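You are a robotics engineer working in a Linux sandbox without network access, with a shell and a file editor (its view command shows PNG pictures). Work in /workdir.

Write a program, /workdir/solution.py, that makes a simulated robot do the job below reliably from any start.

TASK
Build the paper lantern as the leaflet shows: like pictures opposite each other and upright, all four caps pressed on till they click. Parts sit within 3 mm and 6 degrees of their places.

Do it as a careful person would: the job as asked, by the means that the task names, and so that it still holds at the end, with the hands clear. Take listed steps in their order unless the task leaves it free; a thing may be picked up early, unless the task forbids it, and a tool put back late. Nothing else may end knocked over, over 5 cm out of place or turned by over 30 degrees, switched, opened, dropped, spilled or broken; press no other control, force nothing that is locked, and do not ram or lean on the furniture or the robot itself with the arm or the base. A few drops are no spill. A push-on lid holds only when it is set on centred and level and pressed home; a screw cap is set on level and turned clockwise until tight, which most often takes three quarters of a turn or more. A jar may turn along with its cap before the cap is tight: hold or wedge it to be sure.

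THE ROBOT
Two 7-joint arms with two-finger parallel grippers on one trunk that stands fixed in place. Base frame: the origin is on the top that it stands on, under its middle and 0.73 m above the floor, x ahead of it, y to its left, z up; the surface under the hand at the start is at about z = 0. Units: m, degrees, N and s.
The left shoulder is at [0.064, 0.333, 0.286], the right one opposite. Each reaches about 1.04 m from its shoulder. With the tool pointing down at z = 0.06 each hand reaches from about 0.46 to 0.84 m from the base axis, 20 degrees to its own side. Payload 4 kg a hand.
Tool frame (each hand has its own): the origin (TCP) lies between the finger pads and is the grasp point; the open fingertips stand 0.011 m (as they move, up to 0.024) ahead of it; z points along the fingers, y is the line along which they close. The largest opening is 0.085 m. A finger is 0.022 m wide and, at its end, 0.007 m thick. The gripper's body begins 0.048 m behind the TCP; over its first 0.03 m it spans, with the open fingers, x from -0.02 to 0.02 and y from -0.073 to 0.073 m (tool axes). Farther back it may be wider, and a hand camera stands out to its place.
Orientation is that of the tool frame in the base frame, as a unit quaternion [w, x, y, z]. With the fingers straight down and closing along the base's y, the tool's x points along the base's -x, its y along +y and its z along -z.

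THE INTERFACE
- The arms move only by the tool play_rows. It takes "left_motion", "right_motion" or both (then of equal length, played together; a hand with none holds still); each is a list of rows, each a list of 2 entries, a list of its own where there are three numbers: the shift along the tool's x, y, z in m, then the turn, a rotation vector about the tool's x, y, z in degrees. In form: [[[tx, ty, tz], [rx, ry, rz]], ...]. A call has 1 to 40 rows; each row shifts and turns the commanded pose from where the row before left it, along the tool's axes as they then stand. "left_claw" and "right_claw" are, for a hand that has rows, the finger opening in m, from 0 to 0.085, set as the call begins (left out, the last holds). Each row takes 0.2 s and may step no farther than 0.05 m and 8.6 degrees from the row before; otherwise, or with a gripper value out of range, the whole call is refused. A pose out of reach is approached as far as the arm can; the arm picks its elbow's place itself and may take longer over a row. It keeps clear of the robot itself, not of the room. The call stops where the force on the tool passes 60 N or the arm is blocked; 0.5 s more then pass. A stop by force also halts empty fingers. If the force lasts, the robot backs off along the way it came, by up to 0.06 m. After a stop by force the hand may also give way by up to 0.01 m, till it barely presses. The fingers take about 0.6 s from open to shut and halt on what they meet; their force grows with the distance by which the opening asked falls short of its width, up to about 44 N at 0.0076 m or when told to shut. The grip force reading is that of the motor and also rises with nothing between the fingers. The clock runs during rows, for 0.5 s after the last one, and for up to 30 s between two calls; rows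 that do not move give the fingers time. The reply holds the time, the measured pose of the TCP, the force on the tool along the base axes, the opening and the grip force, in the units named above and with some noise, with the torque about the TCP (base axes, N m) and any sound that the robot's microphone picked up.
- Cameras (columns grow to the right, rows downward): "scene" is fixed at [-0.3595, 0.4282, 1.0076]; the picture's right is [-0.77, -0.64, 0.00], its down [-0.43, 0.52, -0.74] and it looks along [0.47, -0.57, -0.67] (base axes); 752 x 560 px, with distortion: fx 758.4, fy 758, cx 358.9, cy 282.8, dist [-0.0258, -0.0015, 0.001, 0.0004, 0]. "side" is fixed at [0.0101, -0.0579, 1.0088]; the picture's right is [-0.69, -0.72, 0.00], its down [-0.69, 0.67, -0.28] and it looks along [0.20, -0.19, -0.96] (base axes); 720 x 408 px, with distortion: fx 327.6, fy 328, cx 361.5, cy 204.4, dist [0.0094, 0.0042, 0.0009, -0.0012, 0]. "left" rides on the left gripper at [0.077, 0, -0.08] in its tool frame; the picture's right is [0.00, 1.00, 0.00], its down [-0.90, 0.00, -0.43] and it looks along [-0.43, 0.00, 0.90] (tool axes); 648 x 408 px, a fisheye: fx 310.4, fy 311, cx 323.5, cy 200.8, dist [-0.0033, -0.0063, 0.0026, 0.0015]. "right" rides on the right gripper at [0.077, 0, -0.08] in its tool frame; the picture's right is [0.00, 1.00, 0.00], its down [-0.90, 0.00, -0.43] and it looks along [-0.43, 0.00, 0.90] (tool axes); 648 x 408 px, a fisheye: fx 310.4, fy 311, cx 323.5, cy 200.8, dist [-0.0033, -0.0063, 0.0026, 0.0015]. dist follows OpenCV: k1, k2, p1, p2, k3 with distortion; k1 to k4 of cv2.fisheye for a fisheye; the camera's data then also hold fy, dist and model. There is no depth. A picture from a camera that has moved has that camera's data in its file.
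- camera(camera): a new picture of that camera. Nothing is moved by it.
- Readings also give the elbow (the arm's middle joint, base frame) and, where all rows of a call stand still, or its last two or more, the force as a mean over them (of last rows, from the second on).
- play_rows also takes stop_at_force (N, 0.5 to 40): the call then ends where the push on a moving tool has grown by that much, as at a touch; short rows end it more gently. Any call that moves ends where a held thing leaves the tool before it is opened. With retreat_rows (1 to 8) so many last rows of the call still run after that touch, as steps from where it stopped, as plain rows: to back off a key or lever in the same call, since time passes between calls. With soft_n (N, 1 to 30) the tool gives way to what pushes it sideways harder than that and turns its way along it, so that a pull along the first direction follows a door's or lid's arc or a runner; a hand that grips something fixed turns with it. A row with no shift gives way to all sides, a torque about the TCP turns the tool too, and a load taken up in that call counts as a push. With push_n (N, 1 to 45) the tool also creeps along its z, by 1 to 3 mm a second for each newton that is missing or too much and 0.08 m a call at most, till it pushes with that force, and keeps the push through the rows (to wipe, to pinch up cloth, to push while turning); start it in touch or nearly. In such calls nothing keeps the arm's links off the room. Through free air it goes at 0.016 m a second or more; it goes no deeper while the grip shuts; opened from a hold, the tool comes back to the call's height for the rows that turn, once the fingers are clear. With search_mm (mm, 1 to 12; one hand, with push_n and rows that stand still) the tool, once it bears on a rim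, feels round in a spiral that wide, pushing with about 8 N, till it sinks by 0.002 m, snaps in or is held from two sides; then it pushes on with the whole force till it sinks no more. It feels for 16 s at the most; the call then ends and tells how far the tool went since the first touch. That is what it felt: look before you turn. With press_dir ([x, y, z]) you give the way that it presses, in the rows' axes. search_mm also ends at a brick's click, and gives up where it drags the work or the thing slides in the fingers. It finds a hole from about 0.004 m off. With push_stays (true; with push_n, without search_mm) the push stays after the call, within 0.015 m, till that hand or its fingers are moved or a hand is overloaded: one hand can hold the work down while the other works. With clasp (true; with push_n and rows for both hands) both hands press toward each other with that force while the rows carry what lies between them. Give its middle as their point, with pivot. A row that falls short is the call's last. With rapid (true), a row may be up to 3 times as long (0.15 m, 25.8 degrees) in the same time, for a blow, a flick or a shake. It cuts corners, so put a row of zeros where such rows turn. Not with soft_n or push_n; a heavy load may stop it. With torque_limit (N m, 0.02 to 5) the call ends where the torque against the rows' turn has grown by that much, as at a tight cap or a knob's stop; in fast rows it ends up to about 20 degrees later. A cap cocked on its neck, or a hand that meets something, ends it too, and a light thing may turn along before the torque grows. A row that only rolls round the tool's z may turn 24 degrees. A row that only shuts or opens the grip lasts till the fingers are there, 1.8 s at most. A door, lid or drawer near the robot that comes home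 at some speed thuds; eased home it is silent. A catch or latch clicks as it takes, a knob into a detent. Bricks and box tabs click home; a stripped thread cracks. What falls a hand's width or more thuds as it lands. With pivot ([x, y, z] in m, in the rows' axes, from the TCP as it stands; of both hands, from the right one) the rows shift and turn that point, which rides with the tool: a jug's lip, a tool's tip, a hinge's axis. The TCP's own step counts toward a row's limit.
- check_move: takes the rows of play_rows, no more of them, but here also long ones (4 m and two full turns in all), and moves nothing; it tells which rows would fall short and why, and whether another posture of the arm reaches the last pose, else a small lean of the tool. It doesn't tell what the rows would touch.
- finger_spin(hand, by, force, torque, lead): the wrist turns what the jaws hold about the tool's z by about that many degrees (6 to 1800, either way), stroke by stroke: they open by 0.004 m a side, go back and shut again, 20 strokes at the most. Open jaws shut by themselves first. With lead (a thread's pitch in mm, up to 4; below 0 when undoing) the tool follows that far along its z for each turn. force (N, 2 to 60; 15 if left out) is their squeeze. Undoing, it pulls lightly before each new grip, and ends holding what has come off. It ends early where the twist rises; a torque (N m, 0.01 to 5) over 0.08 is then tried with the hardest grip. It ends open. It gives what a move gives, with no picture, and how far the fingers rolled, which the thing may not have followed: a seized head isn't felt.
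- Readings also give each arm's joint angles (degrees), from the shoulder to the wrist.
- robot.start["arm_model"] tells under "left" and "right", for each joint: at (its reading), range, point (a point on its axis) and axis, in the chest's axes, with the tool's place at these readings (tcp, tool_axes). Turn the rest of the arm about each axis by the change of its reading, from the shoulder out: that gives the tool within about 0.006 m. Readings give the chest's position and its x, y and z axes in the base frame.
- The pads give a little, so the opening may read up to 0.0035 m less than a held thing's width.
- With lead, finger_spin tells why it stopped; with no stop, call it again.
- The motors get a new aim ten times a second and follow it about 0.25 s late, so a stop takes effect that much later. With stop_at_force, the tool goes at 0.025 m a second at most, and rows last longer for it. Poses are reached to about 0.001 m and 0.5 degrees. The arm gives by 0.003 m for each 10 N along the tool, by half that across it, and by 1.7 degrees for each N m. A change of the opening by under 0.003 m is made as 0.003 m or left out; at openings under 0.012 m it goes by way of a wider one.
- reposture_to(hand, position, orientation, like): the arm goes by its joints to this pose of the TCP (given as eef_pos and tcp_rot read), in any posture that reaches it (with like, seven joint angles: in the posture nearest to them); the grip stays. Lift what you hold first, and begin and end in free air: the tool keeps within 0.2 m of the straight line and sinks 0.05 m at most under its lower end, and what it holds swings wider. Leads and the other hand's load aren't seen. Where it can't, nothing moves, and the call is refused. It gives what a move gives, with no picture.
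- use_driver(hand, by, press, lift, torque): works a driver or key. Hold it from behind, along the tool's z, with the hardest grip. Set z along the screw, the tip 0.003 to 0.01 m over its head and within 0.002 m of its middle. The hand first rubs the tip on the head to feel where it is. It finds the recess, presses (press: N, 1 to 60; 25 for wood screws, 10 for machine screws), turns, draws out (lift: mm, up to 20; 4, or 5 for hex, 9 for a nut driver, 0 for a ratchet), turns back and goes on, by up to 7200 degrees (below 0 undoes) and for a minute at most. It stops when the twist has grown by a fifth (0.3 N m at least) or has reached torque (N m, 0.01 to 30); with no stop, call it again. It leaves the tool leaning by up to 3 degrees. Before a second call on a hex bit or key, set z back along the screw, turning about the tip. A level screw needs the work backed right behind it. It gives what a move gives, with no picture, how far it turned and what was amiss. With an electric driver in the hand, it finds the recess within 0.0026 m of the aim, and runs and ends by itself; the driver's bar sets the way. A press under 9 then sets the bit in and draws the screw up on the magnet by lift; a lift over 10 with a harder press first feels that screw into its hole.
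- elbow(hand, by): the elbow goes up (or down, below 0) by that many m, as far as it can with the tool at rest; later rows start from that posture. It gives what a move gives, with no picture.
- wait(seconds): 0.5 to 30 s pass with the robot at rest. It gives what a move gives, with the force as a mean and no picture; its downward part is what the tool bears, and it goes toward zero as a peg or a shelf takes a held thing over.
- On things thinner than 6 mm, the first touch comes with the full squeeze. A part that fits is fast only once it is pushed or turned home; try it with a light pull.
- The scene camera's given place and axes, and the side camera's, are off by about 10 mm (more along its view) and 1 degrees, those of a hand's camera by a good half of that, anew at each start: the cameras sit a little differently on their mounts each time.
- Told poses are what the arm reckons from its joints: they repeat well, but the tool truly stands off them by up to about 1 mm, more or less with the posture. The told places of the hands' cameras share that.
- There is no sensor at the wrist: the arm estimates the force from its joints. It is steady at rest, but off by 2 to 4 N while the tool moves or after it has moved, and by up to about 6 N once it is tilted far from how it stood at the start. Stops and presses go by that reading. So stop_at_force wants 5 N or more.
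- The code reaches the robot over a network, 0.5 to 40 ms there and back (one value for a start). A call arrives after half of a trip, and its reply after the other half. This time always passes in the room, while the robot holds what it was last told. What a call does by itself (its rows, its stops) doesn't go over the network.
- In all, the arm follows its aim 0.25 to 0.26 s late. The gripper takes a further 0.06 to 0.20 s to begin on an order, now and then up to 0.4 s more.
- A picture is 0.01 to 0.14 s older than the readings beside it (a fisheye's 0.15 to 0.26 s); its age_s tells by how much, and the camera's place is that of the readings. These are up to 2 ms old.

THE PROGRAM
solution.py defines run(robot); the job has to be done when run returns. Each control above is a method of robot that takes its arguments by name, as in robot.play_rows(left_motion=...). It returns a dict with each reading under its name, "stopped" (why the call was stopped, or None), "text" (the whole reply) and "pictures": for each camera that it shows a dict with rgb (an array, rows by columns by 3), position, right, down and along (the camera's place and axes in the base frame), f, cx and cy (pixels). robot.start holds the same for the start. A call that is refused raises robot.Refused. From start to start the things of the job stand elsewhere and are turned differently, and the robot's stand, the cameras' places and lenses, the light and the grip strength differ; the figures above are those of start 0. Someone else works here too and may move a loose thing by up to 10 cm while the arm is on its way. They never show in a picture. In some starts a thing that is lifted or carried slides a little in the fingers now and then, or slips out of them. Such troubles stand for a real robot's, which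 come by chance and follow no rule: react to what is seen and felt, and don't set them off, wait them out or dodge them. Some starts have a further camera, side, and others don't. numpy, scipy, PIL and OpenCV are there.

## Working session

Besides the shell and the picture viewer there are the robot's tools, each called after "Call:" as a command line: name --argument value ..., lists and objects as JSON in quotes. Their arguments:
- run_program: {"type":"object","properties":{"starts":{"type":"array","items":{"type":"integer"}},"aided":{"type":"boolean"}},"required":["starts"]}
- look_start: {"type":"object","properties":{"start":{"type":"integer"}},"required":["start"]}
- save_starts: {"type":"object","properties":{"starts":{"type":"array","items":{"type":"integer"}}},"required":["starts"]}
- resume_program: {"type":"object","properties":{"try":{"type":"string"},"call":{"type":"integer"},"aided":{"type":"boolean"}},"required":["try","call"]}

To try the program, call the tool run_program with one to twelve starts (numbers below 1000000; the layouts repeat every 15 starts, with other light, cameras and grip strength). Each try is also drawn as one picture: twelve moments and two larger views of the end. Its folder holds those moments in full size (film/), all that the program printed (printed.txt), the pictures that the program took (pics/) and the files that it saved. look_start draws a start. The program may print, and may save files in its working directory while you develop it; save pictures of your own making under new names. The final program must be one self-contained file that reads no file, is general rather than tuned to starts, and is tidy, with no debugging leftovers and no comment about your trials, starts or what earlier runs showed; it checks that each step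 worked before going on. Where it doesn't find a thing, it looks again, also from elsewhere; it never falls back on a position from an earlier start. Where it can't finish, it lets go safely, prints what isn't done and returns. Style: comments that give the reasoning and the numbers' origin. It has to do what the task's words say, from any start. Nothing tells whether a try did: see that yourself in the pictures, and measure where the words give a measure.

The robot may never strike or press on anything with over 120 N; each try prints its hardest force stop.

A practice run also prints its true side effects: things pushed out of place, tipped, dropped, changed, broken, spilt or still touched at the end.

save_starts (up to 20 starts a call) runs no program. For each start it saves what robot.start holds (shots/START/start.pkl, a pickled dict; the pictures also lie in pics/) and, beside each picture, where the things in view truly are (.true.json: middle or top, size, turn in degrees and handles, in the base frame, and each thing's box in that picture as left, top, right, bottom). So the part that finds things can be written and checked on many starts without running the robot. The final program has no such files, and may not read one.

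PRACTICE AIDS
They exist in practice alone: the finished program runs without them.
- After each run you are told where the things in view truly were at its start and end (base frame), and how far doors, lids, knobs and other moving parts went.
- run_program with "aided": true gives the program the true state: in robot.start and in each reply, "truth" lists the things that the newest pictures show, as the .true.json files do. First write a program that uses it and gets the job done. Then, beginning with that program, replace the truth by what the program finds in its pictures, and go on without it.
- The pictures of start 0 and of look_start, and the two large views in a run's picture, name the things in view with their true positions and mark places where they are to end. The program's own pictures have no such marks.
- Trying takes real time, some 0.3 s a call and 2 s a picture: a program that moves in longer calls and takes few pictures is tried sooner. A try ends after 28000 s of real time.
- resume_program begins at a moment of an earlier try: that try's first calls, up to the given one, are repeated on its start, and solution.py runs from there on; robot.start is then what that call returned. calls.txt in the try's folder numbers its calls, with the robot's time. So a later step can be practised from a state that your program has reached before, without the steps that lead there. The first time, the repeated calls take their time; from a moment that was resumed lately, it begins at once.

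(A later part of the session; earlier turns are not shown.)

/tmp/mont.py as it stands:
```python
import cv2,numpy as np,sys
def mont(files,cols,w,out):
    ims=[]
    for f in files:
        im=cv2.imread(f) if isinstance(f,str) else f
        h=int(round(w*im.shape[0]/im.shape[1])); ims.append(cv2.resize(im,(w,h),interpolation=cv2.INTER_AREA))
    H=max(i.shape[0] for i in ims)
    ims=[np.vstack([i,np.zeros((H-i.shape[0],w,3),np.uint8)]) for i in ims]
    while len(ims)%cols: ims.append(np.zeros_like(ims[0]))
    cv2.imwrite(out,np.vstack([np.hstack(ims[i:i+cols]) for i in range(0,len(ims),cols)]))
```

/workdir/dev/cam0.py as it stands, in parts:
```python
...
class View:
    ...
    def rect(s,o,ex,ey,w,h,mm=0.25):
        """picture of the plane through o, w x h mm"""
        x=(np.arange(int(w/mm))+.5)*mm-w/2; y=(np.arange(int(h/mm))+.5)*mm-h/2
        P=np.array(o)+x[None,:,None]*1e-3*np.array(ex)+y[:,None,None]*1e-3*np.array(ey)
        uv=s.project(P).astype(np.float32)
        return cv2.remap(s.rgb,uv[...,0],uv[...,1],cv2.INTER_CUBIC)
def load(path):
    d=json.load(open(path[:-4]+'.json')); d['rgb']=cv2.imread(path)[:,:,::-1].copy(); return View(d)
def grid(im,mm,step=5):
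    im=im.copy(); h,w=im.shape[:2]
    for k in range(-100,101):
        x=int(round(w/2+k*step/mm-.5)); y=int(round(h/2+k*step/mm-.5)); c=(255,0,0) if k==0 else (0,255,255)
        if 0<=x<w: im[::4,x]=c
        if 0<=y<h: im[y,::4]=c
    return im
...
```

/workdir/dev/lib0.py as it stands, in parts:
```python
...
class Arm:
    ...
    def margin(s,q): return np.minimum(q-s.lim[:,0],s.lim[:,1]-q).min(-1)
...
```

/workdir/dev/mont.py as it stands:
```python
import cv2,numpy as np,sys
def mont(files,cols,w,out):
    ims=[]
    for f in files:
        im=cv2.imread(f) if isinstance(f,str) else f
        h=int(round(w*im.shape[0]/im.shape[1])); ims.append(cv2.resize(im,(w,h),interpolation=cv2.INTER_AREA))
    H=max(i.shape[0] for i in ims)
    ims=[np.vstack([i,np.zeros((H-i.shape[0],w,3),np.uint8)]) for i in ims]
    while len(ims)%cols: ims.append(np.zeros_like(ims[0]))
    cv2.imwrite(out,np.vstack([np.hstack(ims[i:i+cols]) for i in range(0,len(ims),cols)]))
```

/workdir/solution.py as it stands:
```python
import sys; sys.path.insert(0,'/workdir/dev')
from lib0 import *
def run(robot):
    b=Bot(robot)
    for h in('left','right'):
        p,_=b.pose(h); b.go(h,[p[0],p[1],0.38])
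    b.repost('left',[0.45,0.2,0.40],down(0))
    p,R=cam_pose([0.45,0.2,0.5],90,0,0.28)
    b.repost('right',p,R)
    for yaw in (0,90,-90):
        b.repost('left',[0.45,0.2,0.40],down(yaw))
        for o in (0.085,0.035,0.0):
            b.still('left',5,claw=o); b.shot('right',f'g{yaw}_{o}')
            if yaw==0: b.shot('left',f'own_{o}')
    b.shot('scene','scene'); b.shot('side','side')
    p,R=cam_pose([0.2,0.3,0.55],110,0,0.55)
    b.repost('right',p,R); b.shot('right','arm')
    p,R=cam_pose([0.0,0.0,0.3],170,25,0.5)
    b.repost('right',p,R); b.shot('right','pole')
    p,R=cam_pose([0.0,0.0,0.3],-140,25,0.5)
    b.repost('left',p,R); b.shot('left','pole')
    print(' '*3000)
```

Call:
run_program --starts '[13]' --aided true

```text
start 13: the program ran to its end; ended at 58 s after 36 calls; force stops 0; side effects: none; picture: runs/010_start13/film.png
truly, at the start (base frame, m): lantern base middle [0.419, -0.026, 0.013], turned -153.0 degrees; battery candle middle [0.648, -0.116, 0.036], turned -33.0 degrees; grooved post middle [0.352, 0.154, 0.095], turned 88.0 degrees; grooved post middle [0.354, 0.204, 0.095], turned 178.0 degrees; grooved post middle [0.355, 0.254, 0.095], turned 88.0 degrees; grooved post middle [0.357, 0.304, 0.095], turned -2.0 degrees; toadstool panel middle [0.572, -0.233, 0.071], turned 95.0 degrees; fir panel middle [0.527, -0.238, 0.071], turned 95.0 degrees; toadstool panel middle [0.438, -0.246, 0.071], turned 95.0 degrees; fir panel middle [0.482, -0.242, 0.071], turned 95.0 degrees; crown frame middle [0.546, 0.299, 0.006], turned -64.0 degrees; post cap middle [0.629, 0.076, 0.011], turned -90.0 degrees; post cap middle [0.561, 0.015, 0.011], turned 172.0 degrees; post cap middle [0.609, 0.03, 0.011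], turned -119.0 degrees; post cap middle [0.416, 0.284, 0.011], turned -79.0 degrees; panel rack middle [0.507, -0.239, 0.014], turned 95.0 degrees
truly, at the end (base frame, m): lantern base middle [0.419, -0.026, 0.013], turned -153.0 degrees; battery candle middle [0.648, -0.116, 0.036], turned -33.0 degrees; grooved post middle [0.352, 0.154, 0.095], turned 88.0 degrees; grooved post middle [0.354, 0.204, 0.095], turned 178.0 degrees; grooved post middle [0.355, 0.254, 0.095], turned 88.0 degrees; grooved post middle [0.357, 0.304, 0.095], turned -2.0 degrees; toadstool panel middle [0.572, -0.233, 0.071], turned 95.0 degrees; fir panel middle [0.527, -0.238, 0.071], turned 95.0 degrees; toadstool panel middle [0.438, -0.246, 0.071], turned 95.0 degrees; fir panel middle [0.482, -0.242, 0.071], turned 95.0 degrees; crown frame middle [0.546, 0.299, 0.006], turned -64.0 degrees; post cap middle [0.629, 0.076, 0.011], turned -90.0 degrees; post cap middle [0.561, 0.015, 0.011], turned 172.0 degrees; post cap middle [0.609, 0.03, 0.011], turned -119.0 degrees; post cap middle [0.416, 0.284, 0.011], turned -79.0 degrees
```

```bash
cd /workdir; cat runs/010_start13/printed.txt | cut -c1-200 | head -30; ls runs/010_start13; python -c "
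import sys; sys.path.insert(0,'dev')
from cam0 import *
from mont import mont
S=pickle.load(open('runs/010_start13/shots.pkl','rb'))
ims=[]
for d in S:
    if d['tag'].startswith('g') and (d['tag'].startswith('g0') or d['tag'] in('g90_0.035','g-90_0.035')):
        v=View(d); st=d['state']; p=np.array(st['left_eef_pos'])
        im=v.rect(p+[0,0,0.11],[1,0,0],[0,0,-1],220,300,0.4)
        ims.append(grid(np.clip(255*(im/255.)**0.6,0,255).astype(np.uint8),0.4,20)[:,:,::-1].copy())
mont(ims,3,550,'/tmp/m1.png')
"
```

```text
go left [0.4441 0.1185 0.38  ] err mm [-0.2 -0.5 -0.1] deg [-0.11 -0.11  0.  ] F [0.3, 0.1, -0.9] open 0.0853 0.0  
go right [ 0.4477 -0.3089  0.38  ] err mm [-0.5  0.1  0.5] deg [ 0.11 -0.23  0.  ] F [-1.1, -1.1, -0.1] open 0.0853 0.0  
rep left [0.45 0.2  0.4 ] like [ -2.  15. -29.  74.   7.  93. 155.] got [-2.3, 15.6, -28.9, 73.1, 7.4, 93.3, 154.8] err [-0.5  0.9  0.3] [0.   0.23 0.  ] dt 1.6  
rep right [0.45   0.0254 0.5351] like [ 11.  12.   0.  84. -65.  78. -90.] got [10.0, 11.6, -1.0, 84.1, -65.0, 77.6, -89.5] err [ 0.  -0.3  0. ] [ 0.21 -0.11  0.03] dt 12.1  
rep left [0.45 0.2  0.4 ] like [ -2.  15. -29.  74.   7.  93. 155.] got [-2.2, 15.7, -29.0, 73.1, 7.6, 93.3, 154.6] err [-0.5  0.4  0. ] [ 0.11  0.23 -0.11] dt 0.8  
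still left [0.4495 0.2004 0.4   ] F [0.8, -0.8, -0.2] T [-0.09, -0.05, 0.07] open 0.0853 0.0  
still left [0.4502 0.2002 0.3998] F [0.3, 0.5, -1.0] T [-0.31, -0.11, 0.19] open 0.0348 0.1  
still left [0.4502 0.2002 0.3997] F [0.3, 0.6, -0.9] T [-0.31, -0.1, 0.18] open 0.0 34.5  
rep left [0.45 0.2  0.4 ] like [18. 13.  0. 74. -0. 93. 72.] got [16.8, 13.4, -1.8, 74.0, 0.3, 92.6, 71.4] err [-0.2 -0.1  0. ] [-0.08  0.08  0.  ] dt 5.0  
still left [0.4499 0.1999 0.3998] F [0.0, -0.3, -1.1] T [0.01, -0.11, 0.04] open 0.0847 0.1  
still left [0.4499 0.1999 0.3998] F [0.1, -0.3, -1.0] T [0.01, -0.1, 0.04] open 0.0348 0.1  
still left [0.4499 0.1999 0.3998] F [0.1, -0.2, -0.9] T [0.0, -0.1, 0.04] open 0.0 34.4  
rep left [0.45 0.2  0.4 ] like [  18.   13.    0.   74.    0.   93. -108.] got [19.6, 13.3, 1.9, 74.1, -0.4, 92.6, -107.8] err [-0.2  0.2 -0.2] [ 0.  0. -0.] dt 9.8  
still left [0.4498 0.2003 0.3997] F [1.3, 0.0, 1.2] T [-0.21, 0.11, 0.07] open 0.0847 0.0  
still left [0.4498 0.2003 0.3997] F [1.2, 0.1, 1.1] T [-0.22, 0.09, 0.07] open 0.0351 0.1  
still left [0.4498 0.2003 0.3997] F [1.2, 0.1, 1.1] T [-0.23, 0.1, 0.07] open 0.0 31.8  
rep right [ 0.3521 -0.1178  0.5851] like [-58.  26. -83.  76. -39.  94. -99.] got [-54.6, 26.2, -78.6, 74.4, -38.9, 95.5, -97.5] err [ 0.2 -0.3 -0.5] [-0.18 -0.09  0.09] dt 4.5  
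REFUSED it found no way there; nothing moved None
rep left [0.2626 0.2204 0.4986] like [-63.  23. -93.  78. -16. 115. -78.] got [-59.1, 23.1, -86.9, 76.8, -15.4, 115.6, -75.5] err [0.2 0.5 0.4] [-0.1   0.03 -0.07] dt 4.7  
                                                                                                                                                                                                        
calls.txt
film
film.png
pics
printed.txt
shot_00_g0_0.085.png
shot_01_own_0.085.png
shot_02_g0_0.035.png
shot_03_own_0.035.png
shot_04_g0_0.0.png
shot_05_own_0.0.png
shot_06_g90_0.085.png
shot_07_g90_0.035.png
shot_08_g90_0.0.png
shot_09_g-90_0.085.png
shot_10_g-90_0.035.png
shot_11_g-90_0.0.png
shot_12_scene.png
shot_13_side.png
shot_14_arm.png
shot_15_pole.png
shot_16_pole.png
shots.pkl
solution.py
```

View /tmp/m1.png

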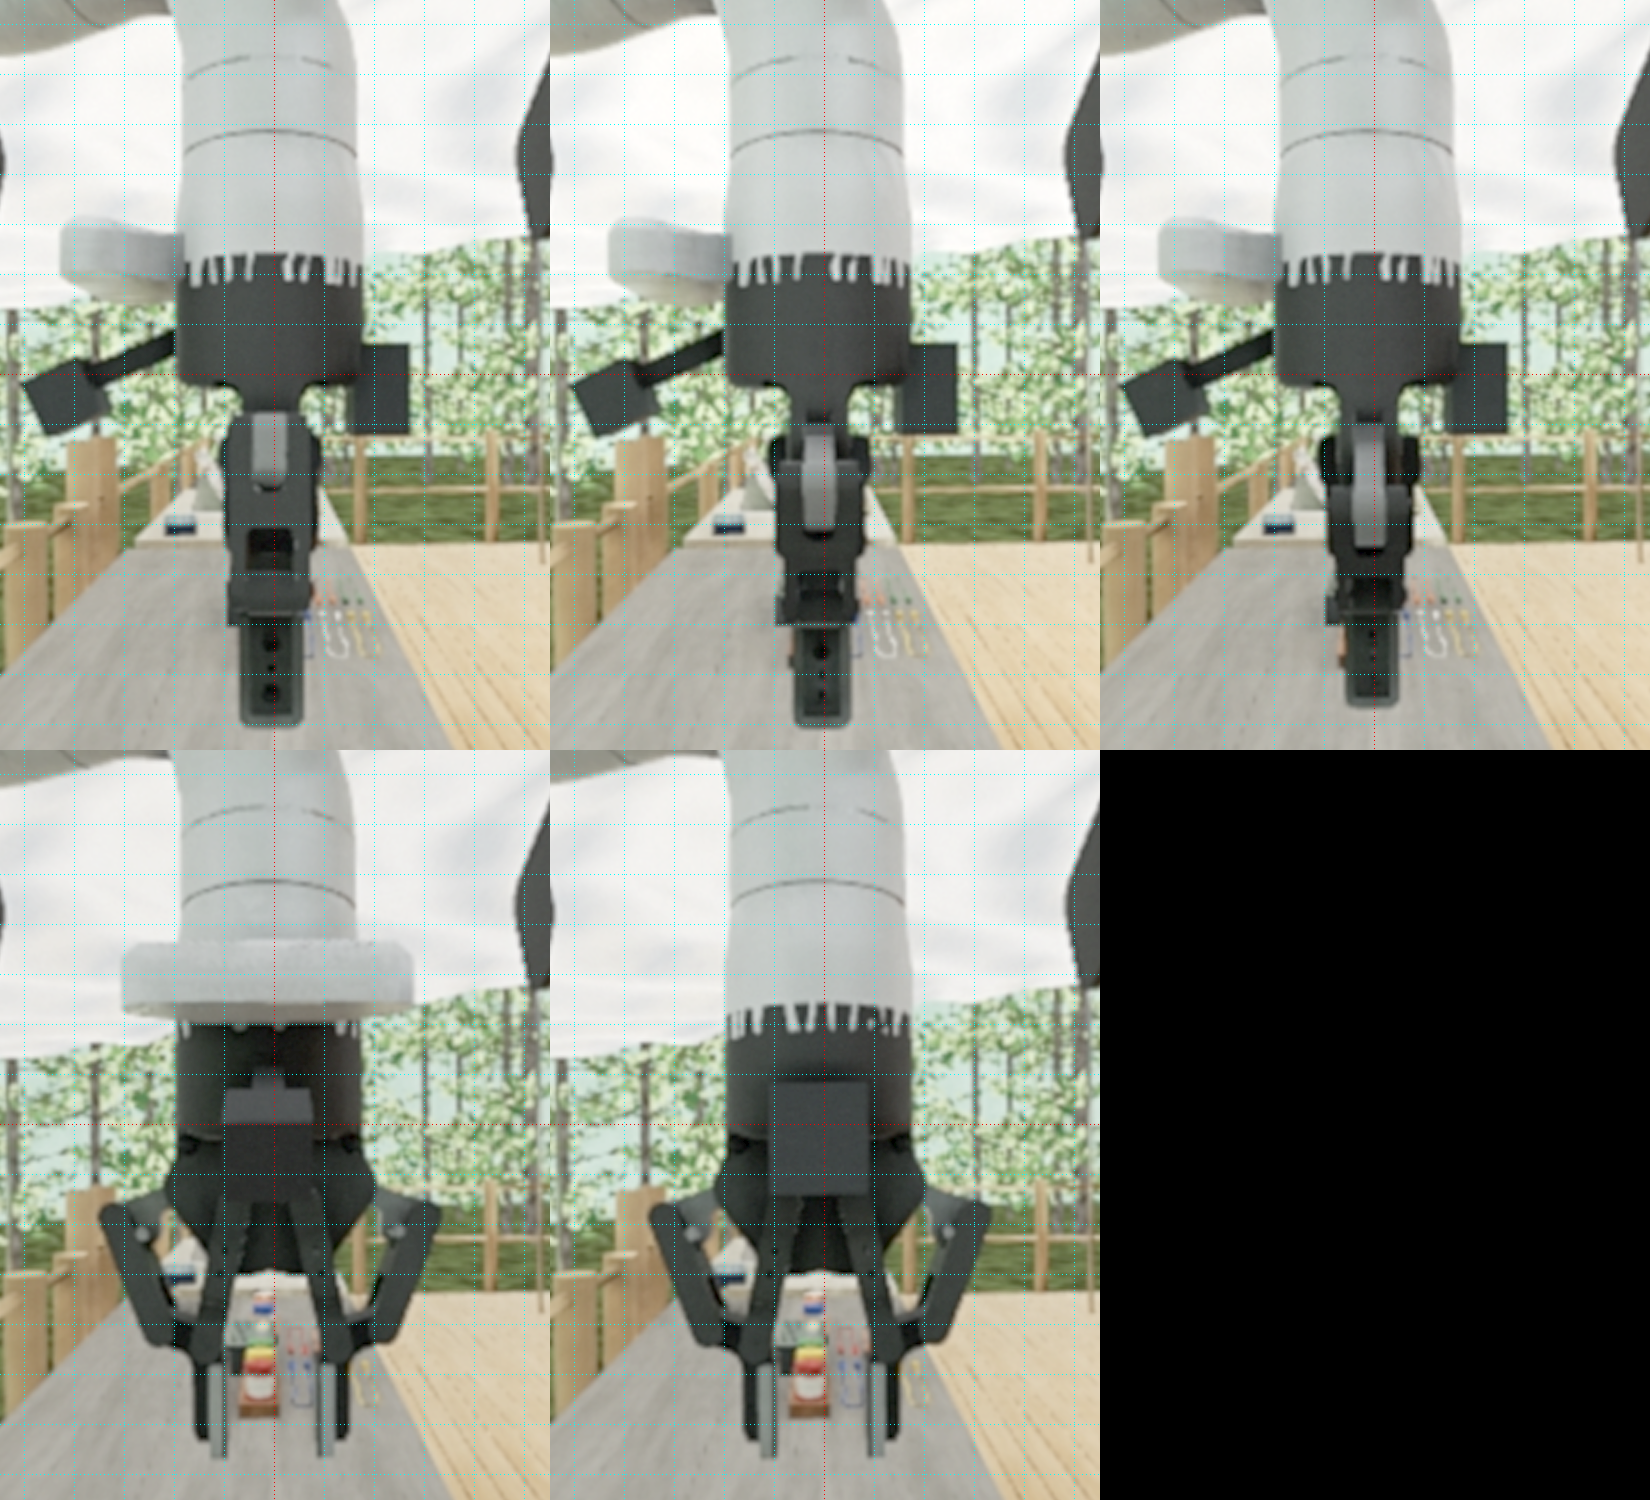

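```bash
cd /workdir; python -c "
import sys; sys.path.insert(0,'dev')
from cam0 import *
from mont import mont
S=pickle.load(open('runs/010_start13/shots.pkl','rb'))
ims=[]
g=lambda im:np.clip(255*(im/255.)**0.7,0,255).astype(np.uint8)
for i in (14,16,3,5):
    ims.append(g(S[i]['rgb'])[:,:,::-1].copy())
v=View(S[16]); d=v.pos[:2]/np.linalg.norm(v.pos[:2])
im=v.rect([0,0,0.3],[-d[1],d[0],0],[0,0,-1],500,700,1.0)
ims.append(grid(g(im),1,50)[:,:,::-1].copy())
v=View(pickle.load(open('shots/1/start.pkl','rb'))['pictures']['scene']); d=v.pos[:2]/np.linalg.norm(v.pos[:2])
im=v.rect([0,0,0.3],[-d[1],d[0],0],[0,0,-1],500,700,1.0)
ims.append(grid(g(im),1,50)[:,:,::-1].copy())
mont(ims[:4],2,648,'/tmp/m1.png');mont(ims[4:],2,500,'/tmp/m2.png')
"
```

```text
(no output)
```

View /tmp/m1.png

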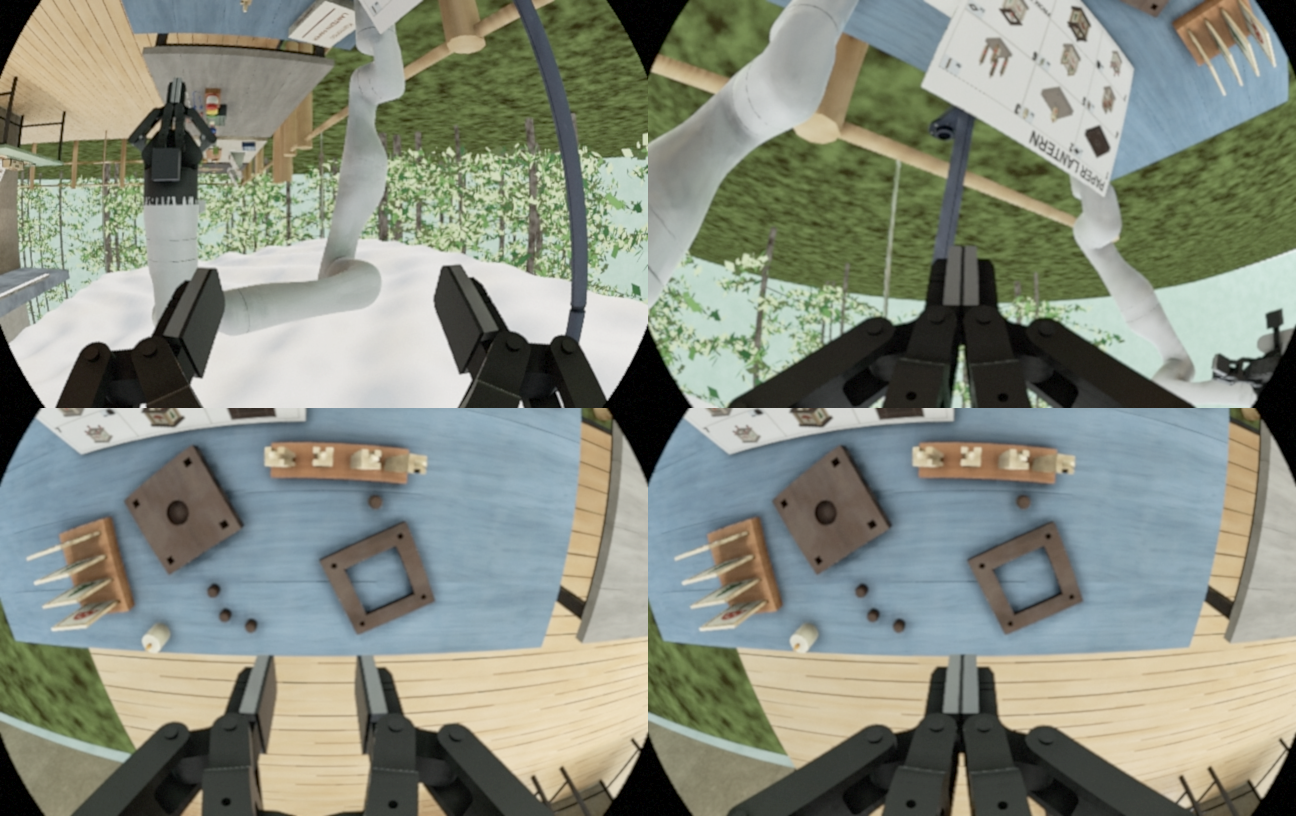

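View /tmp/m2.png

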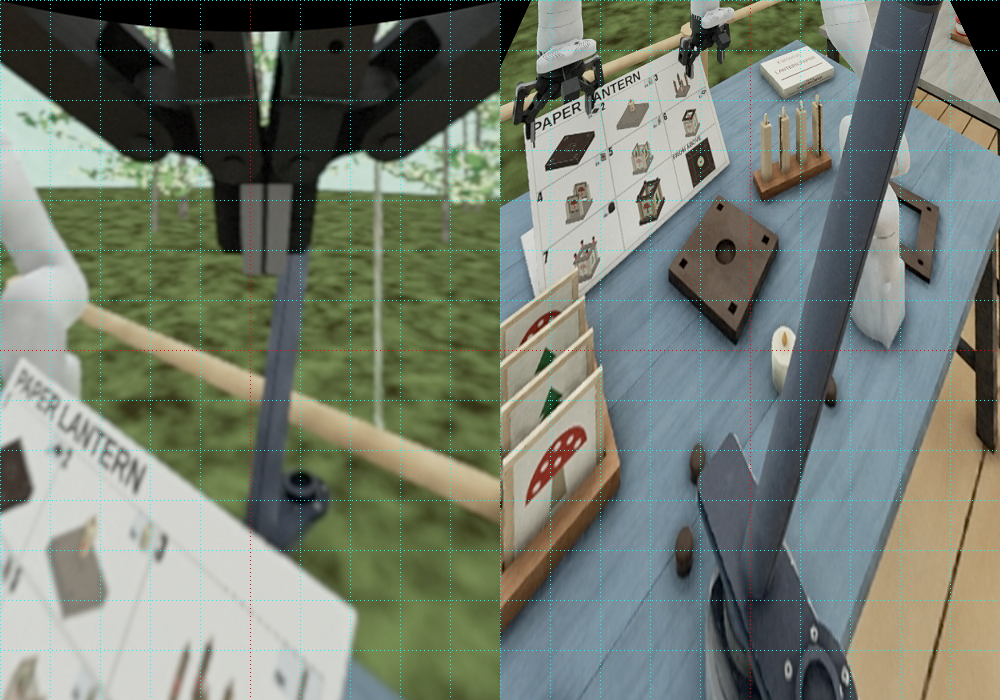

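```bash
mkdir -p /workdir/src; cd /workdir
cat > src/10_things.py <<'E'
"""Builds the paper lantern: candle, four posts, toadstool panels, fir panels, crown, four caps.

The program keeps a model of the table: every thing is a few convex solids with a colour and a
pose. The hand cameras fill that model in, and correct it just before each grip and each fit.
Grips and paths are chosen by trying candidates against the model, every fit is made with a
guarded move, and every part is looked at again before the next one is fetched.

Units are m, degrees and N. A pose is a 4 x 4 matrix in the robot's base frame.
"""
import itertools

import cv2
import numpy as np
from scipy.spatial import ConvexHull
from scipy.spatial.transform import Rotation


class Trouble(Exception):
    """A step did not work; the text says what was seen or felt."""


# ------------------------------------------------------------------------------------------ poses

def shift(x=0.0, y=0.0, z=0.0):
    pose = np.eye(4)
    pose[:3, 3] = x, y, z
    return pose


def turn(axis, degrees):
    """Rotation about 'x', 'y' or 'z'; an array of angles gives a stack of poses."""
    angle = np.radians(degrees)
    pose = np.tile(np.eye(4), np.shape(angle) + (1, 1))
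    i, j = {'x': (1, 2), 'y': (2, 0), 'z': (0, 1)}[axis]
    pose[..., i, i] = pose[..., j, j] = np.cos(angle)
    pose[..., j, i] = np.sin(angle)
    pose[..., i, j] = -np.sin(angle)
    return pose


def nudge(step):
    """Pose from a shift and a rotation vector in radians."""
    pose = shift(*step[:3])
    pose[:3, :3] = Rotation.from_rotvec(step[3:6]).as_matrix()
    return pose


def step_between(start, end):
    """Shift and rotation vector (radians), in the axes of start, that lead to end."""
    pose = inverse(start) @ end
    return np.r_[pose[:3, 3], Rotation.from_matrix(pose[:3, :3]).as_rotvec()]


def on_table(x, y, yaw=0.0, z=0.0):
    return shift(x, y, z) @ turn('z', yaw)


def inverse(pose):
    return np.linalg.inv(pose)


def carry(pose, points):
    """Points of a frame, expressed in that frame's parent."""
    return np.asarray(points) @ np.swapaxes(pose[..., :3, :3], -1, -2) + pose[..., None, :3, 3]


def place_of(pose):
    return pose[..., :3, 3]


def yaw_of(pose):
    return np.degrees(np.arctan2(pose[..., 1, 0], pose[..., 0, 0]))


def wrap(degrees, period=360.0):
    return (degrees + period / 2) % period - period / 2


def length(vectors):
    return np.linalg.norm(vectors, axis=-1)


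def unit(vectors):
    return vectors / (length(vectors)[..., None] + 1e-12)


DOWN = np.diag([-1.0, 1.0, -1.0, 1.0])      # fingers down, closing along y
QUARTERS = (0, 90, 180, 270)


# ----------------------------------------------------------------------------------------- things

class Solid:
    """A convex piece of a thing: corners and faces for the cameras, a bounding box for paths."""

    def __init__(self, points, colour, frame=np.eye(4), round_=False, mark=False):
        low, high = points.min(0), points.max(0)
        self.frame, self.half = frame @ shift(*(low + high) / 2), (high - low) / 2
        self.points = carry(frame, points)
        self.faces = np.unique(ConvexHull(self.points).equations.round(7), axis=0)
        self.colour, self.round = colour, round_
        self.mark = mark        # a mark is the mouth of a hole: seen, but in nobody's way


def block(size, at, colour, frame=np.eye(4), mark=False):
    """A box that stands on the point at."""
    corners = np.array(list(itertools.product((-0.5, 0.5), (-0.5, 0.5), (0, 1)))) * size
    return Solid(corners, colour, frame @ shift(*at), mark=mark)


def lathe(profile, at, colour, mark=False):
    """A round solid from (radius, height) pairs."""
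    angles = np.radians(np.arange(0, 360, 15))
    rings = [np.c_[r * np.cos(angles), r * np.sin(angles), np.full(len(angles), z)] for r, z in profile]
    return Solid(np.vstack(rings), colour, shift(*at), round_=True, mark=mark)


# The kit's sizes were measured in close pictures and by touch. A thing's origin is the middle of
# its foot, z is up as it stands in the lantern.
CORNER = 0.058          # sockets, posts, panels and crown holes lie this far from the middle
BASE_TOP = 0.026
TENON = 0.014           # a post's square foot, which sinks into the socket
SHOULDER = 0.145        # of a post, over its foot; the pin stands on it
PANEL_HEIGHT = 0.130
CROWN_THICK = 0.012
CAP_HEIGHT = 0.022
RECESS = 0.010          # the candle sinks this far into the base
CROWN_SEAT = BASE_TOP - TENON + SHOULDER
CORNERS = [(x * CORNER, y * CORNER) for x, y in ((-1, -1), (1, -1), (1, 1), (-1, 1))]
FILM = 0.0002           # thickness given to a mark

SHAPES = {
    'base': [block((0.156, 0.156, BASE_TOP), (0, 0, 0), 'brown')]
    + [block((0.0124, 0.0124, FILM), (x, y, BASE_TOP), 'hole', mark=True) for x, y in CORNERS],
    'candle': [lathe([(0.020, 0), (0.020, 0.050)], (0, 0, 0), 'white'),
               lathe([(0.003, 0), (0.005, 0.008), (0.001, 0.022)], (0, 0, 0.050), 'flame')],
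    'post': [block((0.020, 0.020, SHOULDER - TENON), (0, 0, TENON), 'wood'),
             block((0.012, 0.012, TENON), (0, 0, 0), 'wood'),
             lathe([(0.004, 0), (0.004, 0.019), (0.002, 0.024)], (0, 0, SHOULDER), 'wood')],
    'panel': [block((0.104, 0.005, PANEL_HEIGHT), (0, 0, 0), 'wood')],
    'crown': [block((0.152, 0.030, CROWN_THICK), (0, 0.061, 0), 'brown', turn('z', a)) for a in QUARTERS]
    + [lathe([(0.00475, 0), (0.00475, FILM)], (x, y, CROWN_THICK), 'hole', mark=True) for x, y in CORNERS],
    'cap': [lathe([(0.011, 0), (0.011, 0.013), (0.0095, 0.0175), (0.006, 0.0207), (0.001, CAP_HEIGHT)],
                  (0, 0, 0), 'brown')],
    'post rack': [block((0.200, 0.052, 0.024), (0, 0, 0), 'orange')],
    'panel rack': [block((0.132, 0.180, 0.028), (0, 0, 0), 'orange')],
    'leaflet': [block((0.420, 0.004, 0.300), (0, 0, 0), 'white', shift(y=-0.0965) @ turn('x', -28)),
                block((0.420, 0.193, 0.004), (0, 0, 0), 'white')]
    + [block((0.004, 0.100, 0.170), (x, 0.040, 0), 'white') for x in (-0.13, 0.13)],
}

# Places in the racks, in the rack's frame.
POST_HOLES = [shift(x, 0, 0.010) for x in (-0.075, -0.025, 0.025, 0.075)]
PANEL_SLOTS = [shift(0, y, 0.006) for y in (-0.0675, -0.0225, 0.0225, 0.0675)]


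class Thing:
    def __init__(self, kind, pose):
        self.kind, self.pose, self.solids = kind, pose, SHAPES[kind]
        self.picture = None     # of a panel: 'toadstool' or 'fir'
        self.seat = None        # its pose in the base's frame, once it is built in

    @property
    def place(self):
        return place_of(self.pose)

    @property
    def middle(self):
        points = carry(self.pose, np.vstack([solid.points for solid in self.solids]))
        return (points.min(0) + points.max(0)) / 2

    def skin(self, spacing=0.016):
        """Points on the edges of its solids' boxes, in its own frame, to test a path with."""
        points = []
        for solid in self.solids:
            if not solid.mark:
                axes = [np.linspace(-h, h, int(np.ceil(2 * h / spacing)) + 1) for h in solid.half]
                grid = np.array(list(itertools.product(*axes)))
                points.append(carry(solid.frame, grid[np.isclose(np.abs(grid), solid.half).sum(1) >= 2]))
        return np.vstack(points)


E
cat > src/20_arms.py <<'E'
# ------------------------------------------------------------------------------ arms and free room

def fingertips(opening):
    """How far the fingertips stand ahead of the TCP: they swing on links 57 mm long."""
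    return np.sqrt(0.05715 ** 2 - (opening / 2 - 0.0049) ** 2) - 0.032


def hand_balls(opening):
    """The hand and wrist as balls (x, y, z, radius) in the tool frame, drawn round their outline."""
    tip, gap, balls = fingertips(opening), opening / 2, []
    for side in (-1, 1):
        balls += [(x, side * (gap + 0.004), tip - 0.004, 0.004) for x in (-0.008, 0, 0.008)]
        balls += [(x, side * (gap + 0.007), tip - back, 0.007)
                  for x in (-0.005, 0.005) for back in (0.013, 0.024, 0.035)]
        balls += [(x, side * (gap + out), tip - 0.05, 0.011) for x in (-0.007, 0.007) for out in (0.009, 0.022)]
        balls += [(0, side * (0.039 + 0.55 * gap), tip - 0.072, 0.016),
                  (0, side * (0.052 + 0.2 * gap), -0.075, 0.016)]
    balls += [(0, y, z, 0.021) for y in (-0.022, 0, 0.022) for z in (-0.069, -0.092)]       # palm
    balls += [(0, 0, z, 0.043) for z in (-0.128, -0.165, -0.2, -0.24, -0.28)]               # body and wrist
    balls += [(0.083, 0, -0.1, 0.022), (0.055, 0, -0.118, 0.012)]                           # camera
    balls += [(-0.043, 0, -0.104, 0.025)]                                                   # box opposite
    balls += [(0.058, y, -0.157, 0.022) for y in (-0.03, 0, 0.03)]                          # wrist module
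    return np.array(balls)


def held_balls(thing, grip):
    """A held thing as balls of no size in the tool frame; grip is the tool's pose in the thing's."""
    points = carry(inverse(grip), thing.skin())
    return np.c_[points, np.zeros(len(points))]


def gap_to_rod(points, start, end, radius):
    """Distance of points (..., n, 3) from a rod with round ends (..., 3)."""
    start, along = start[..., None, :], (end - start)[..., None, :]
    share = np.clip(((points - start) * along).sum(-1) / (along ** 2).sum(-1), 0, 1)
    return length(points - start - share[..., None] * along) - radius


class Arm:
    """Shoulder, elbow and wrist of one arm. Angles count about +z and +y of the upright arm."""

    THICK = 0.055       # radius that takes in the links and their joint housings

    def __init__(self, model, chest):
        points, axes = np.array(model['point']) + chest, np.array(model['axis'])
        self.shoulder = np.array([points[0, 0], points[0, 1], points[1, 2]])
        self.foot = self.shoulder * (1, 1, 0)
        links = np.diff([self.foot, points[1], points[3], points[5], np.array(model['tcp']) + chest], axis=0)
        self.upper, self.fore, self.hand = length(links[1:])
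        self.signs = np.ones(7)
        self.signs[::2] = np.sign((axes[::2] * links).sum(1))
        self.low, self.high = np.array(model['range']).T

    def chain(self, q):
        """Elbow, wrist and tool pose for rows of joint angles."""
        q = np.asarray(q, float).T
        elbow = shift(*self.shoulder) @ turn('z', q[0]) @ turn('y', q[1]) @ turn('z', q[2]) @ shift(z=self.upper)
        wrist = elbow @ turn('y', q[3]) @ turn('z', q[4]) @ shift(z=self.fore)
        tool = wrist @ turn('y', q[5]) @ turn('z', q[6] + 180) @ shift(z=self.hand)
        return place_of(elbow), place_of(wrist), tool

    def solve(self, tool):
        """Joint angles with the elbow straight up; out of reach, the elbow comes out stretched."""
        x, y, z = np.moveaxis(place_of(tool) - self.hand * tool[..., :3, 2] - self.shoulder, -1, 0)
        span = x * x + y * y + z * z - self.upper ** 2 - self.fore ** 2
        bend = np.arccos(np.clip(span / (2 * self.upper * self.fore), -1, 1))
        lean = (np.arctan2(np.hypot(x, y), z)
                - np.arctan2(self.fore * np.sin(bend), self.upper + self.fore * np.cos(bend)))
        swing = np.arctan2(y, x)
        m = turn('y', -np.degrees(lean + bend)) @ turn('z', -np.degrees(swing)) @ tool @ turn('z', 180)
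        return np.degrees(np.stack([swing, lean, 0 * lean, bend, np.arctan2(m[..., 1, 2], m[..., 0, 2]),
                                    np.arccos(np.clip(m[..., 2, 2], -1, 1)),
                                    np.arctan2(m[..., 2, 1], -m[..., 2, 0])], -1))

    def slack(self, q):
        """Degrees left to the nearest limit, after a reserve for the arm's own choice of elbow.

        A stretched elbow or wrist counts as a limit too: rows do not get through there.
        """
        low = np.maximum(self.low + (10, 5, 0, 0, 0, 0, 12), (-180, -180, -180, 15, -100, 15, -180))
        high = np.minimum(self.high - (10, 5, 0, 3, 0, 3, 12), (180, 180, 180, 180, 100, 180, 180))
        return np.minimum(q - low, high - q).min(-1)

    def balls(self, q, tool_balls):
        """Centres (..., n, 3) and radii of hand, wrist, forearm and upper arm, in that order."""
        elbow, wrist, tool = self.chain(q)
        links = [wrist + (elbow - wrist) * t for t in np.linspace(0, 1, 6)]
        links += [elbow + (self.shoulder - elbow) * t for t in np.linspace(0, 1, 9)[1:-1]]
        return (np.concatenate([carry(tool, tool_balls[:, :3]), np.stack(links, -2)], -2),
                np.r_[tool_balls[:, 3], np.full(len(links), self.THICK)])


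class Room:
    """What one arm has to keep clear of: the table, the things on it, the mast and both arms."""

    MAST = [(np.array([0, 0, 0.0]), np.array([0, 0, 0.05]), 0.055),           # clamp between the arms
            (np.array([0, 0, 0.08]), np.array([-0.22, 0, 1.0]), 0.03)]        # the mast leans back
    ROBOT_GAP = 0.01        # the arm's own guard wants more room than its outline takes

    def __init__(self, arm, things, other_arm, other_q, floor=0.0):
        self.arm, self.floor = arm, floor
        solids = [(thing.pose @ solid.frame, solid) for thing in things for solid in thing.solids if not solid.mark]
        self.boxes = [(inverse(frame), solid, length(solid.half), place_of(frame)) for frame, solid in solids]
        elbow, wrist, tool = other_arm.chain(other_q)
        self.rods = self.MAST + [(other_arm.foot, other_arm.shoulder, Arm.THICK),
                                 (other_arm.shoulder, elbow, Arm.THICK), (elbow, wrist, Arm.THICK),
                                 (wrist, place_of(tool) - 0.05 * tool[:3, 2], 0.09)]

    def gaps(self, points, radii, far=0.05):
        """Distance of balls from the table and the things; exact up to far."""
        flat = points.reshape(-1, 3)
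        radii = np.broadcast_to(radii, points.shape[:-1]).ravel()
        gaps = flat[:, 2] - self.floor - radii
        for into, solid, size, middle in self.boxes:
            near = np.flatnonzero(((flat - middle) ** 2).sum(1) < (size + radii + far) ** 2)
            local = np.abs(carry(into, flat[near]))
            if solid.round:
                local[:, 0], local[:, 1] = np.hypot(local[:, 0], local[:, 1]), -1
            out = local - solid.half
            gap = length(np.maximum(out, 0)) + np.minimum(out.max(1), 0) - radii[near]
            gaps[near] = np.minimum(gaps[near], gap)
        return gaps.reshape(points.shape[:-1])

    def clearance(self, q, tool_balls):
        """Least distance of the arm from anything, for rows of joint angles.

        Parts far from the fingertips are known less well, so they are taken up to 8 mm larger.
        """
        arm, n = self.arm, len(tool_balls)
        points, radii = arm.balls(q, tool_balls)
        radii = radii + np.clip(0.25 * (radii - 0.008), 0, 0.008)
        gap = self.gaps(points, radii).min(-1)
        for start, end, radius in self.rods:
            gap = np.minimum(gap, (gap_to_rod(points, start, end, radius + self.ROBOT_GAP) - radii).min(-1))
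        own = gap_to_rod(points[..., :n, :], arm.foot, arm.shoulder, 0.048)
        own = np.minimum(own, gap_to_rod(points[..., :n, :], arm.shoulder, arm.chain(q)[0], Arm.THICK))
        return np.minimum(gap, (own - radii[:n]).min(-1))

    def allows(self, poses, tool_balls, margin):
        """For a stack of tool poses: whether each is within reach and clear by margin."""
        q = self.arm.solve(poses)
        good = self.arm.slack(q) > 0
        if good.any():
            good[good] = self.clearance(q[good], tool_balls) > margin
        return good

    def route(self, start, end, tool_balls, margin=0.015):
        """Tool poses along a free path between two sets of joint angles, or None.

        Legs are straight in joint space, which keeps them within the limits and bends them round
        the arm's own foot. The path is lifted and bent outward no more than needed. Where an end
        lies closer to something than margin, the margin grows from there along the way.
        """
        arm, ends = self.arm, np.array([start, end])
        at_ends = np.minimum(self.clearance(ends, tool_balls), margin) - 0.001

        def attempt(stops):
            legs = [self.leg(a, b) for a, b in zip(stops, stops[1:])]
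            q = np.vstack(legs)
            tool = arm.chain(q)[2]
            away = [length(place_of(tool) - place_of(tool[i])) + 0.002 * np.abs(q[:, 6] - q[i, 6]) for i in (0, -1)]
            wanted = np.minimum(margin, np.minimum(*[a + 0.15 * d for a, d in zip(at_ends, away)]))
            for rows in (slice(None, None, 4), slice(None)):
                if (self.clearance(q[rows], tool_balls) < wanted[rows]).any():
                    return None
            return tool

        def moved(q, height, out):
            tool = arm.chain(q)[2]
            outward = unit((place_of(tool) - arm.shoulder) * (1, 1, 0))
            via = arm.solve(shift(*(outward * out + (0, 0, max(0, height - tool[2, 3])))) @ tool)
            via[6] = q[6] + wrap(via[6] - q[6])
            return via

        def detours():
            yield []
            lowest = place_of(arm.chain(ends)[2])[:, 2].min()
            for height in np.arange(lowest, 0.56, 0.035):
                up = [moved(q, height, 0) for q in ends]
                yield from ([up[0]], [up[1]], up)
                for out in (0, 0.08, -0.08, 0.16, -0.16):
                    half = moved(ends.mean(0), height, out)
                    yield from ([half], [up[0], half, up[1]])
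            chance = np.random.default_rng(0)
            for _ in range(300):
                yield [moved(start + (end - start) * t + chance.normal(0, 1, 7) * (20, 0, 0, 0, 10, 15, 30),
                             chance.uniform(0.1, 0.5), chance.normal(0, 0.08))
                       for t in np.sort(chance.uniform(0, 1, 2))]

        for vias in detours():
            if all(arm.slack(via) > 0 for via in vias):
                path = attempt([start, *vias, end])
                if path is not None:
                    return path
        return None

    def leg(self, start, end):
        """Joint angles from start to end, about 15 mm or 5 degrees of the tool apart."""
        tool = self.arm.chain(np.linspace(start, end, 5))[2]
        count = max(length(np.diff(place_of(tool), axis=0)).sum() / 0.015, np.abs(end - start).max() / 5)
        return np.linspace(start, end, int(count) + 2)


E
cat > dev/build.sh <<'E'
#!/bin/bash
# usage: build.sh [extra file appended]
cd /workdir; cat src/[0-9]*.py "$@" > solution.py; python -c "import ast;ast.parse(open('solution.py').read())"
E
chmod +x dev/build.sh; dev/build.sh; python - <<'E'
import sys,pickle; sys.path.insert(0,'/workdir')
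from solution import *
np.set_printoptions(precision=4,suppress=True)
for s in (0,3):
  m=pickle.load(open(f'/workdir/shots/{s}/start.pkl','rb'))
  for k in('left','right'):
    a=Arm(m['arm_model'][k],np.array(m['chest position']))
    q=np.array(m[k+'_joint angles'])*a.signs
    e,w,t=a.chain(q); print(a.signs,e-m[k+'_elbow'],t[:3,3]-m[k+'_eef_pos'],Rotation.from_matrix(t[:3,:3]).as_quat(),m[k+'_tcp_rot'])
    q2=a.solve(t); print(q,q2,np.abs(a.chain(q2)[2]-t).max(),a.slack(q2))
E
```

```text
[-1.  1.  1.  1.  1.  1.  1.] [-0.0043 -0.0021  0.0005] [0.0002 0.0018 0.0007] [-0.0011  1.     -0.0006  0.0008] [0.001, -0.002, 1.0, -0.001]
[-54.3  27.    5.4  77.2  -2.5  75.8 131. ] [-50.9615  26.9286   0.      77.2      0.029   75.7563 128.9083] 3.3306690738754696e-16 34.091709995898526
[ 1.  1. -1.  1. -1.  1. -1.] [-0.0038  0.0068  0.0009] [-0.0069  0.0014  0.0015] [0.0003 1.     0.0009 0.0019] [0.002, 0.001, 1.0, 0.001]
[  0.5  11.1 -35.1  87.3   6.6  83.5 145.2] [-27.7545   9.4713   0.      87.3      0.1882  83.0841 152.2522] 4.811689241490669e-16 10.747843077445395
[-1.  1.  1.  1.  1.  1.  1.] [ 0.0014 -0.0068 -0.0011] [ 0.0049 -0.0019 -0.0023] [ 0.0008  1.     -0.0003  0.0001] [0.0, 0.0, 1.0, 0.0]
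[-15.5  22.4 -23.6  79.7   8.9  79.7 141. ] [-31.0914  21.1833   0.      79.7     -0.0237  79.0881 149.0071] 1.9353008778866254e-16 13.992868814113251
[ 1.  1. -1.  1. -1.  1. -1.] [ 0.0116  0.0039 -0.0035] [ 0.0152 -0.0008 -0.0076] [0.0003 1.     0.0002 0.    ] [0.0, 0.0, 1.0, 0.001]
[ -47.4   37.1   88.4   91.4  -37.1   87.9 -137.8] [   3.3988   14.0881    0.       91.4       0.0214   74.5049 -176.5751] 4.2912721986976265e-16 -13.575050386657665
```

```bash
cd /workdir; cat > /tmp/exp_survey.py <<'E'
import pickle
np.set_printoptions(precision=3,suppress=True,linewidth=200)
def rows_along(start, poses, pace):
    rows, here, pending = [], start, None
    def emit(pose):
        nonlocal here
        step = step_between(here, pose)
        n = int(max(length(step[:3]) / pace, np.degrees(length(step[3:])) / 8)) + 1
        part = np.eye(4)
        for _ in range(n):
            rows.append([(part[:3, :3].T @ step[:3] / n).tolist(), np.degrees(step[3:] / n).tolist()])
            part = part @ nudge(step / n)
        here = pose
    for pose in poses:
        step = step_between(here, pose)
        if pending is not None and (length(step[:3]) > pace or np.degrees(length(step[3:])) > 8):
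            emit(pending)
        pending = pose
    emit(pending)
    return rows
def run(robot):
    st=robot.start; S=[st]; shots=[]
    arms={k:Arm(st['arm_model'][k],np.array(st['chest position'])) for k in('left','right')}
    def pose(h):
        w,x,y,z=S[0][h+'_tcp_rot']; T=shift(*S[0][h+'_eef_pos']); T[:3,:3]=Rotation.from_quat([x,y,z,w]).as_matrix(); return T
    def q(h): return np.array(S[0][h+'_joint angles'])*arms[h].signs
    def play(h,poses,**k):
        rows=rows_along(pose(h),poses,0.045)
        for i in range(0,len(rows),40):
            S[0]=robot.play_rows(**{h+'_motion':rows[i:i+40]},**k)
        e=step_between(pose(h),poses[-1])
        print(h,len(rows),'err',e[:3]*1e3,np.degrees(e[3:]),'q',q(h),'nom',arms[h].solve(poses[-1]).round(),S[0]['stopped'],'reach' in S[0]['text'],S[0]['time_s'])
    def travel(h,T):
        o='left' if h=='right' else 'right'
        room=Room(arms[h],[],arms[o],q(o),0.29)
        a=arms[h].solve(pose(h)); a[6]=q(h)[6]+wrap(a[6]-q(h)[6]); b=arms[h].solve(T)
        path=room.route(a,b,hand_balls(0.085))
        if path is None: print('NO ROUTE',a,b,arms[h].slack(b)); return
        play(h,list(path[1:-1])+[T])
        if abs(q(h)[2])>30:
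            S[0]=robot.elbow(hand=h,by=0.2); print('   elbow',q(h),S[0]['time_s'],S[0]['text'][-100:].replace('\n','|'))
    def shot(h,tag):
        r=robot.camera(camera=h); d=dict(r['pictures'][h]); d.update(tag=tag,cam=h,truth=r.get('truth'),state={k:v for k,v in S[0].items() if k not in('pictures','truth','text')}); shots.append(d)
    def park(h):
        sg=1 if h=='left' else -1
        travel(h,arms[h].chain([70*sg,5,0,75,0,100,0])[2])
    for h in arms:
        play(h,[shift(z=0.38-pose(h)[2,3])@pose(h)])
    first=max(arms,key=lambda h:pose(h)[1,3]*(1 if h=='left' else -1))
    park(first)
    for h in sorted(arms,key=lambda h:h==first):
        sg=1 if h=='left' else -1
        for az in (-62,-20,25,70):
            T=shift(*arms[h].foot)@turn('z',az*sg)@shift(0.36,0,0.43)@turn('z',90)@DOWN@turn('y',12)
            travel(h,T); shot(h,'survey')
        park(h)
    pickle.dump(dict(shots=shots,start={k:v for k,v in st.items()}),open('shots.pkl','wb'))
    print(' '*3000)
E
dev/build.sh /tmp/exp_survey.py
```

```text
(no output)
```

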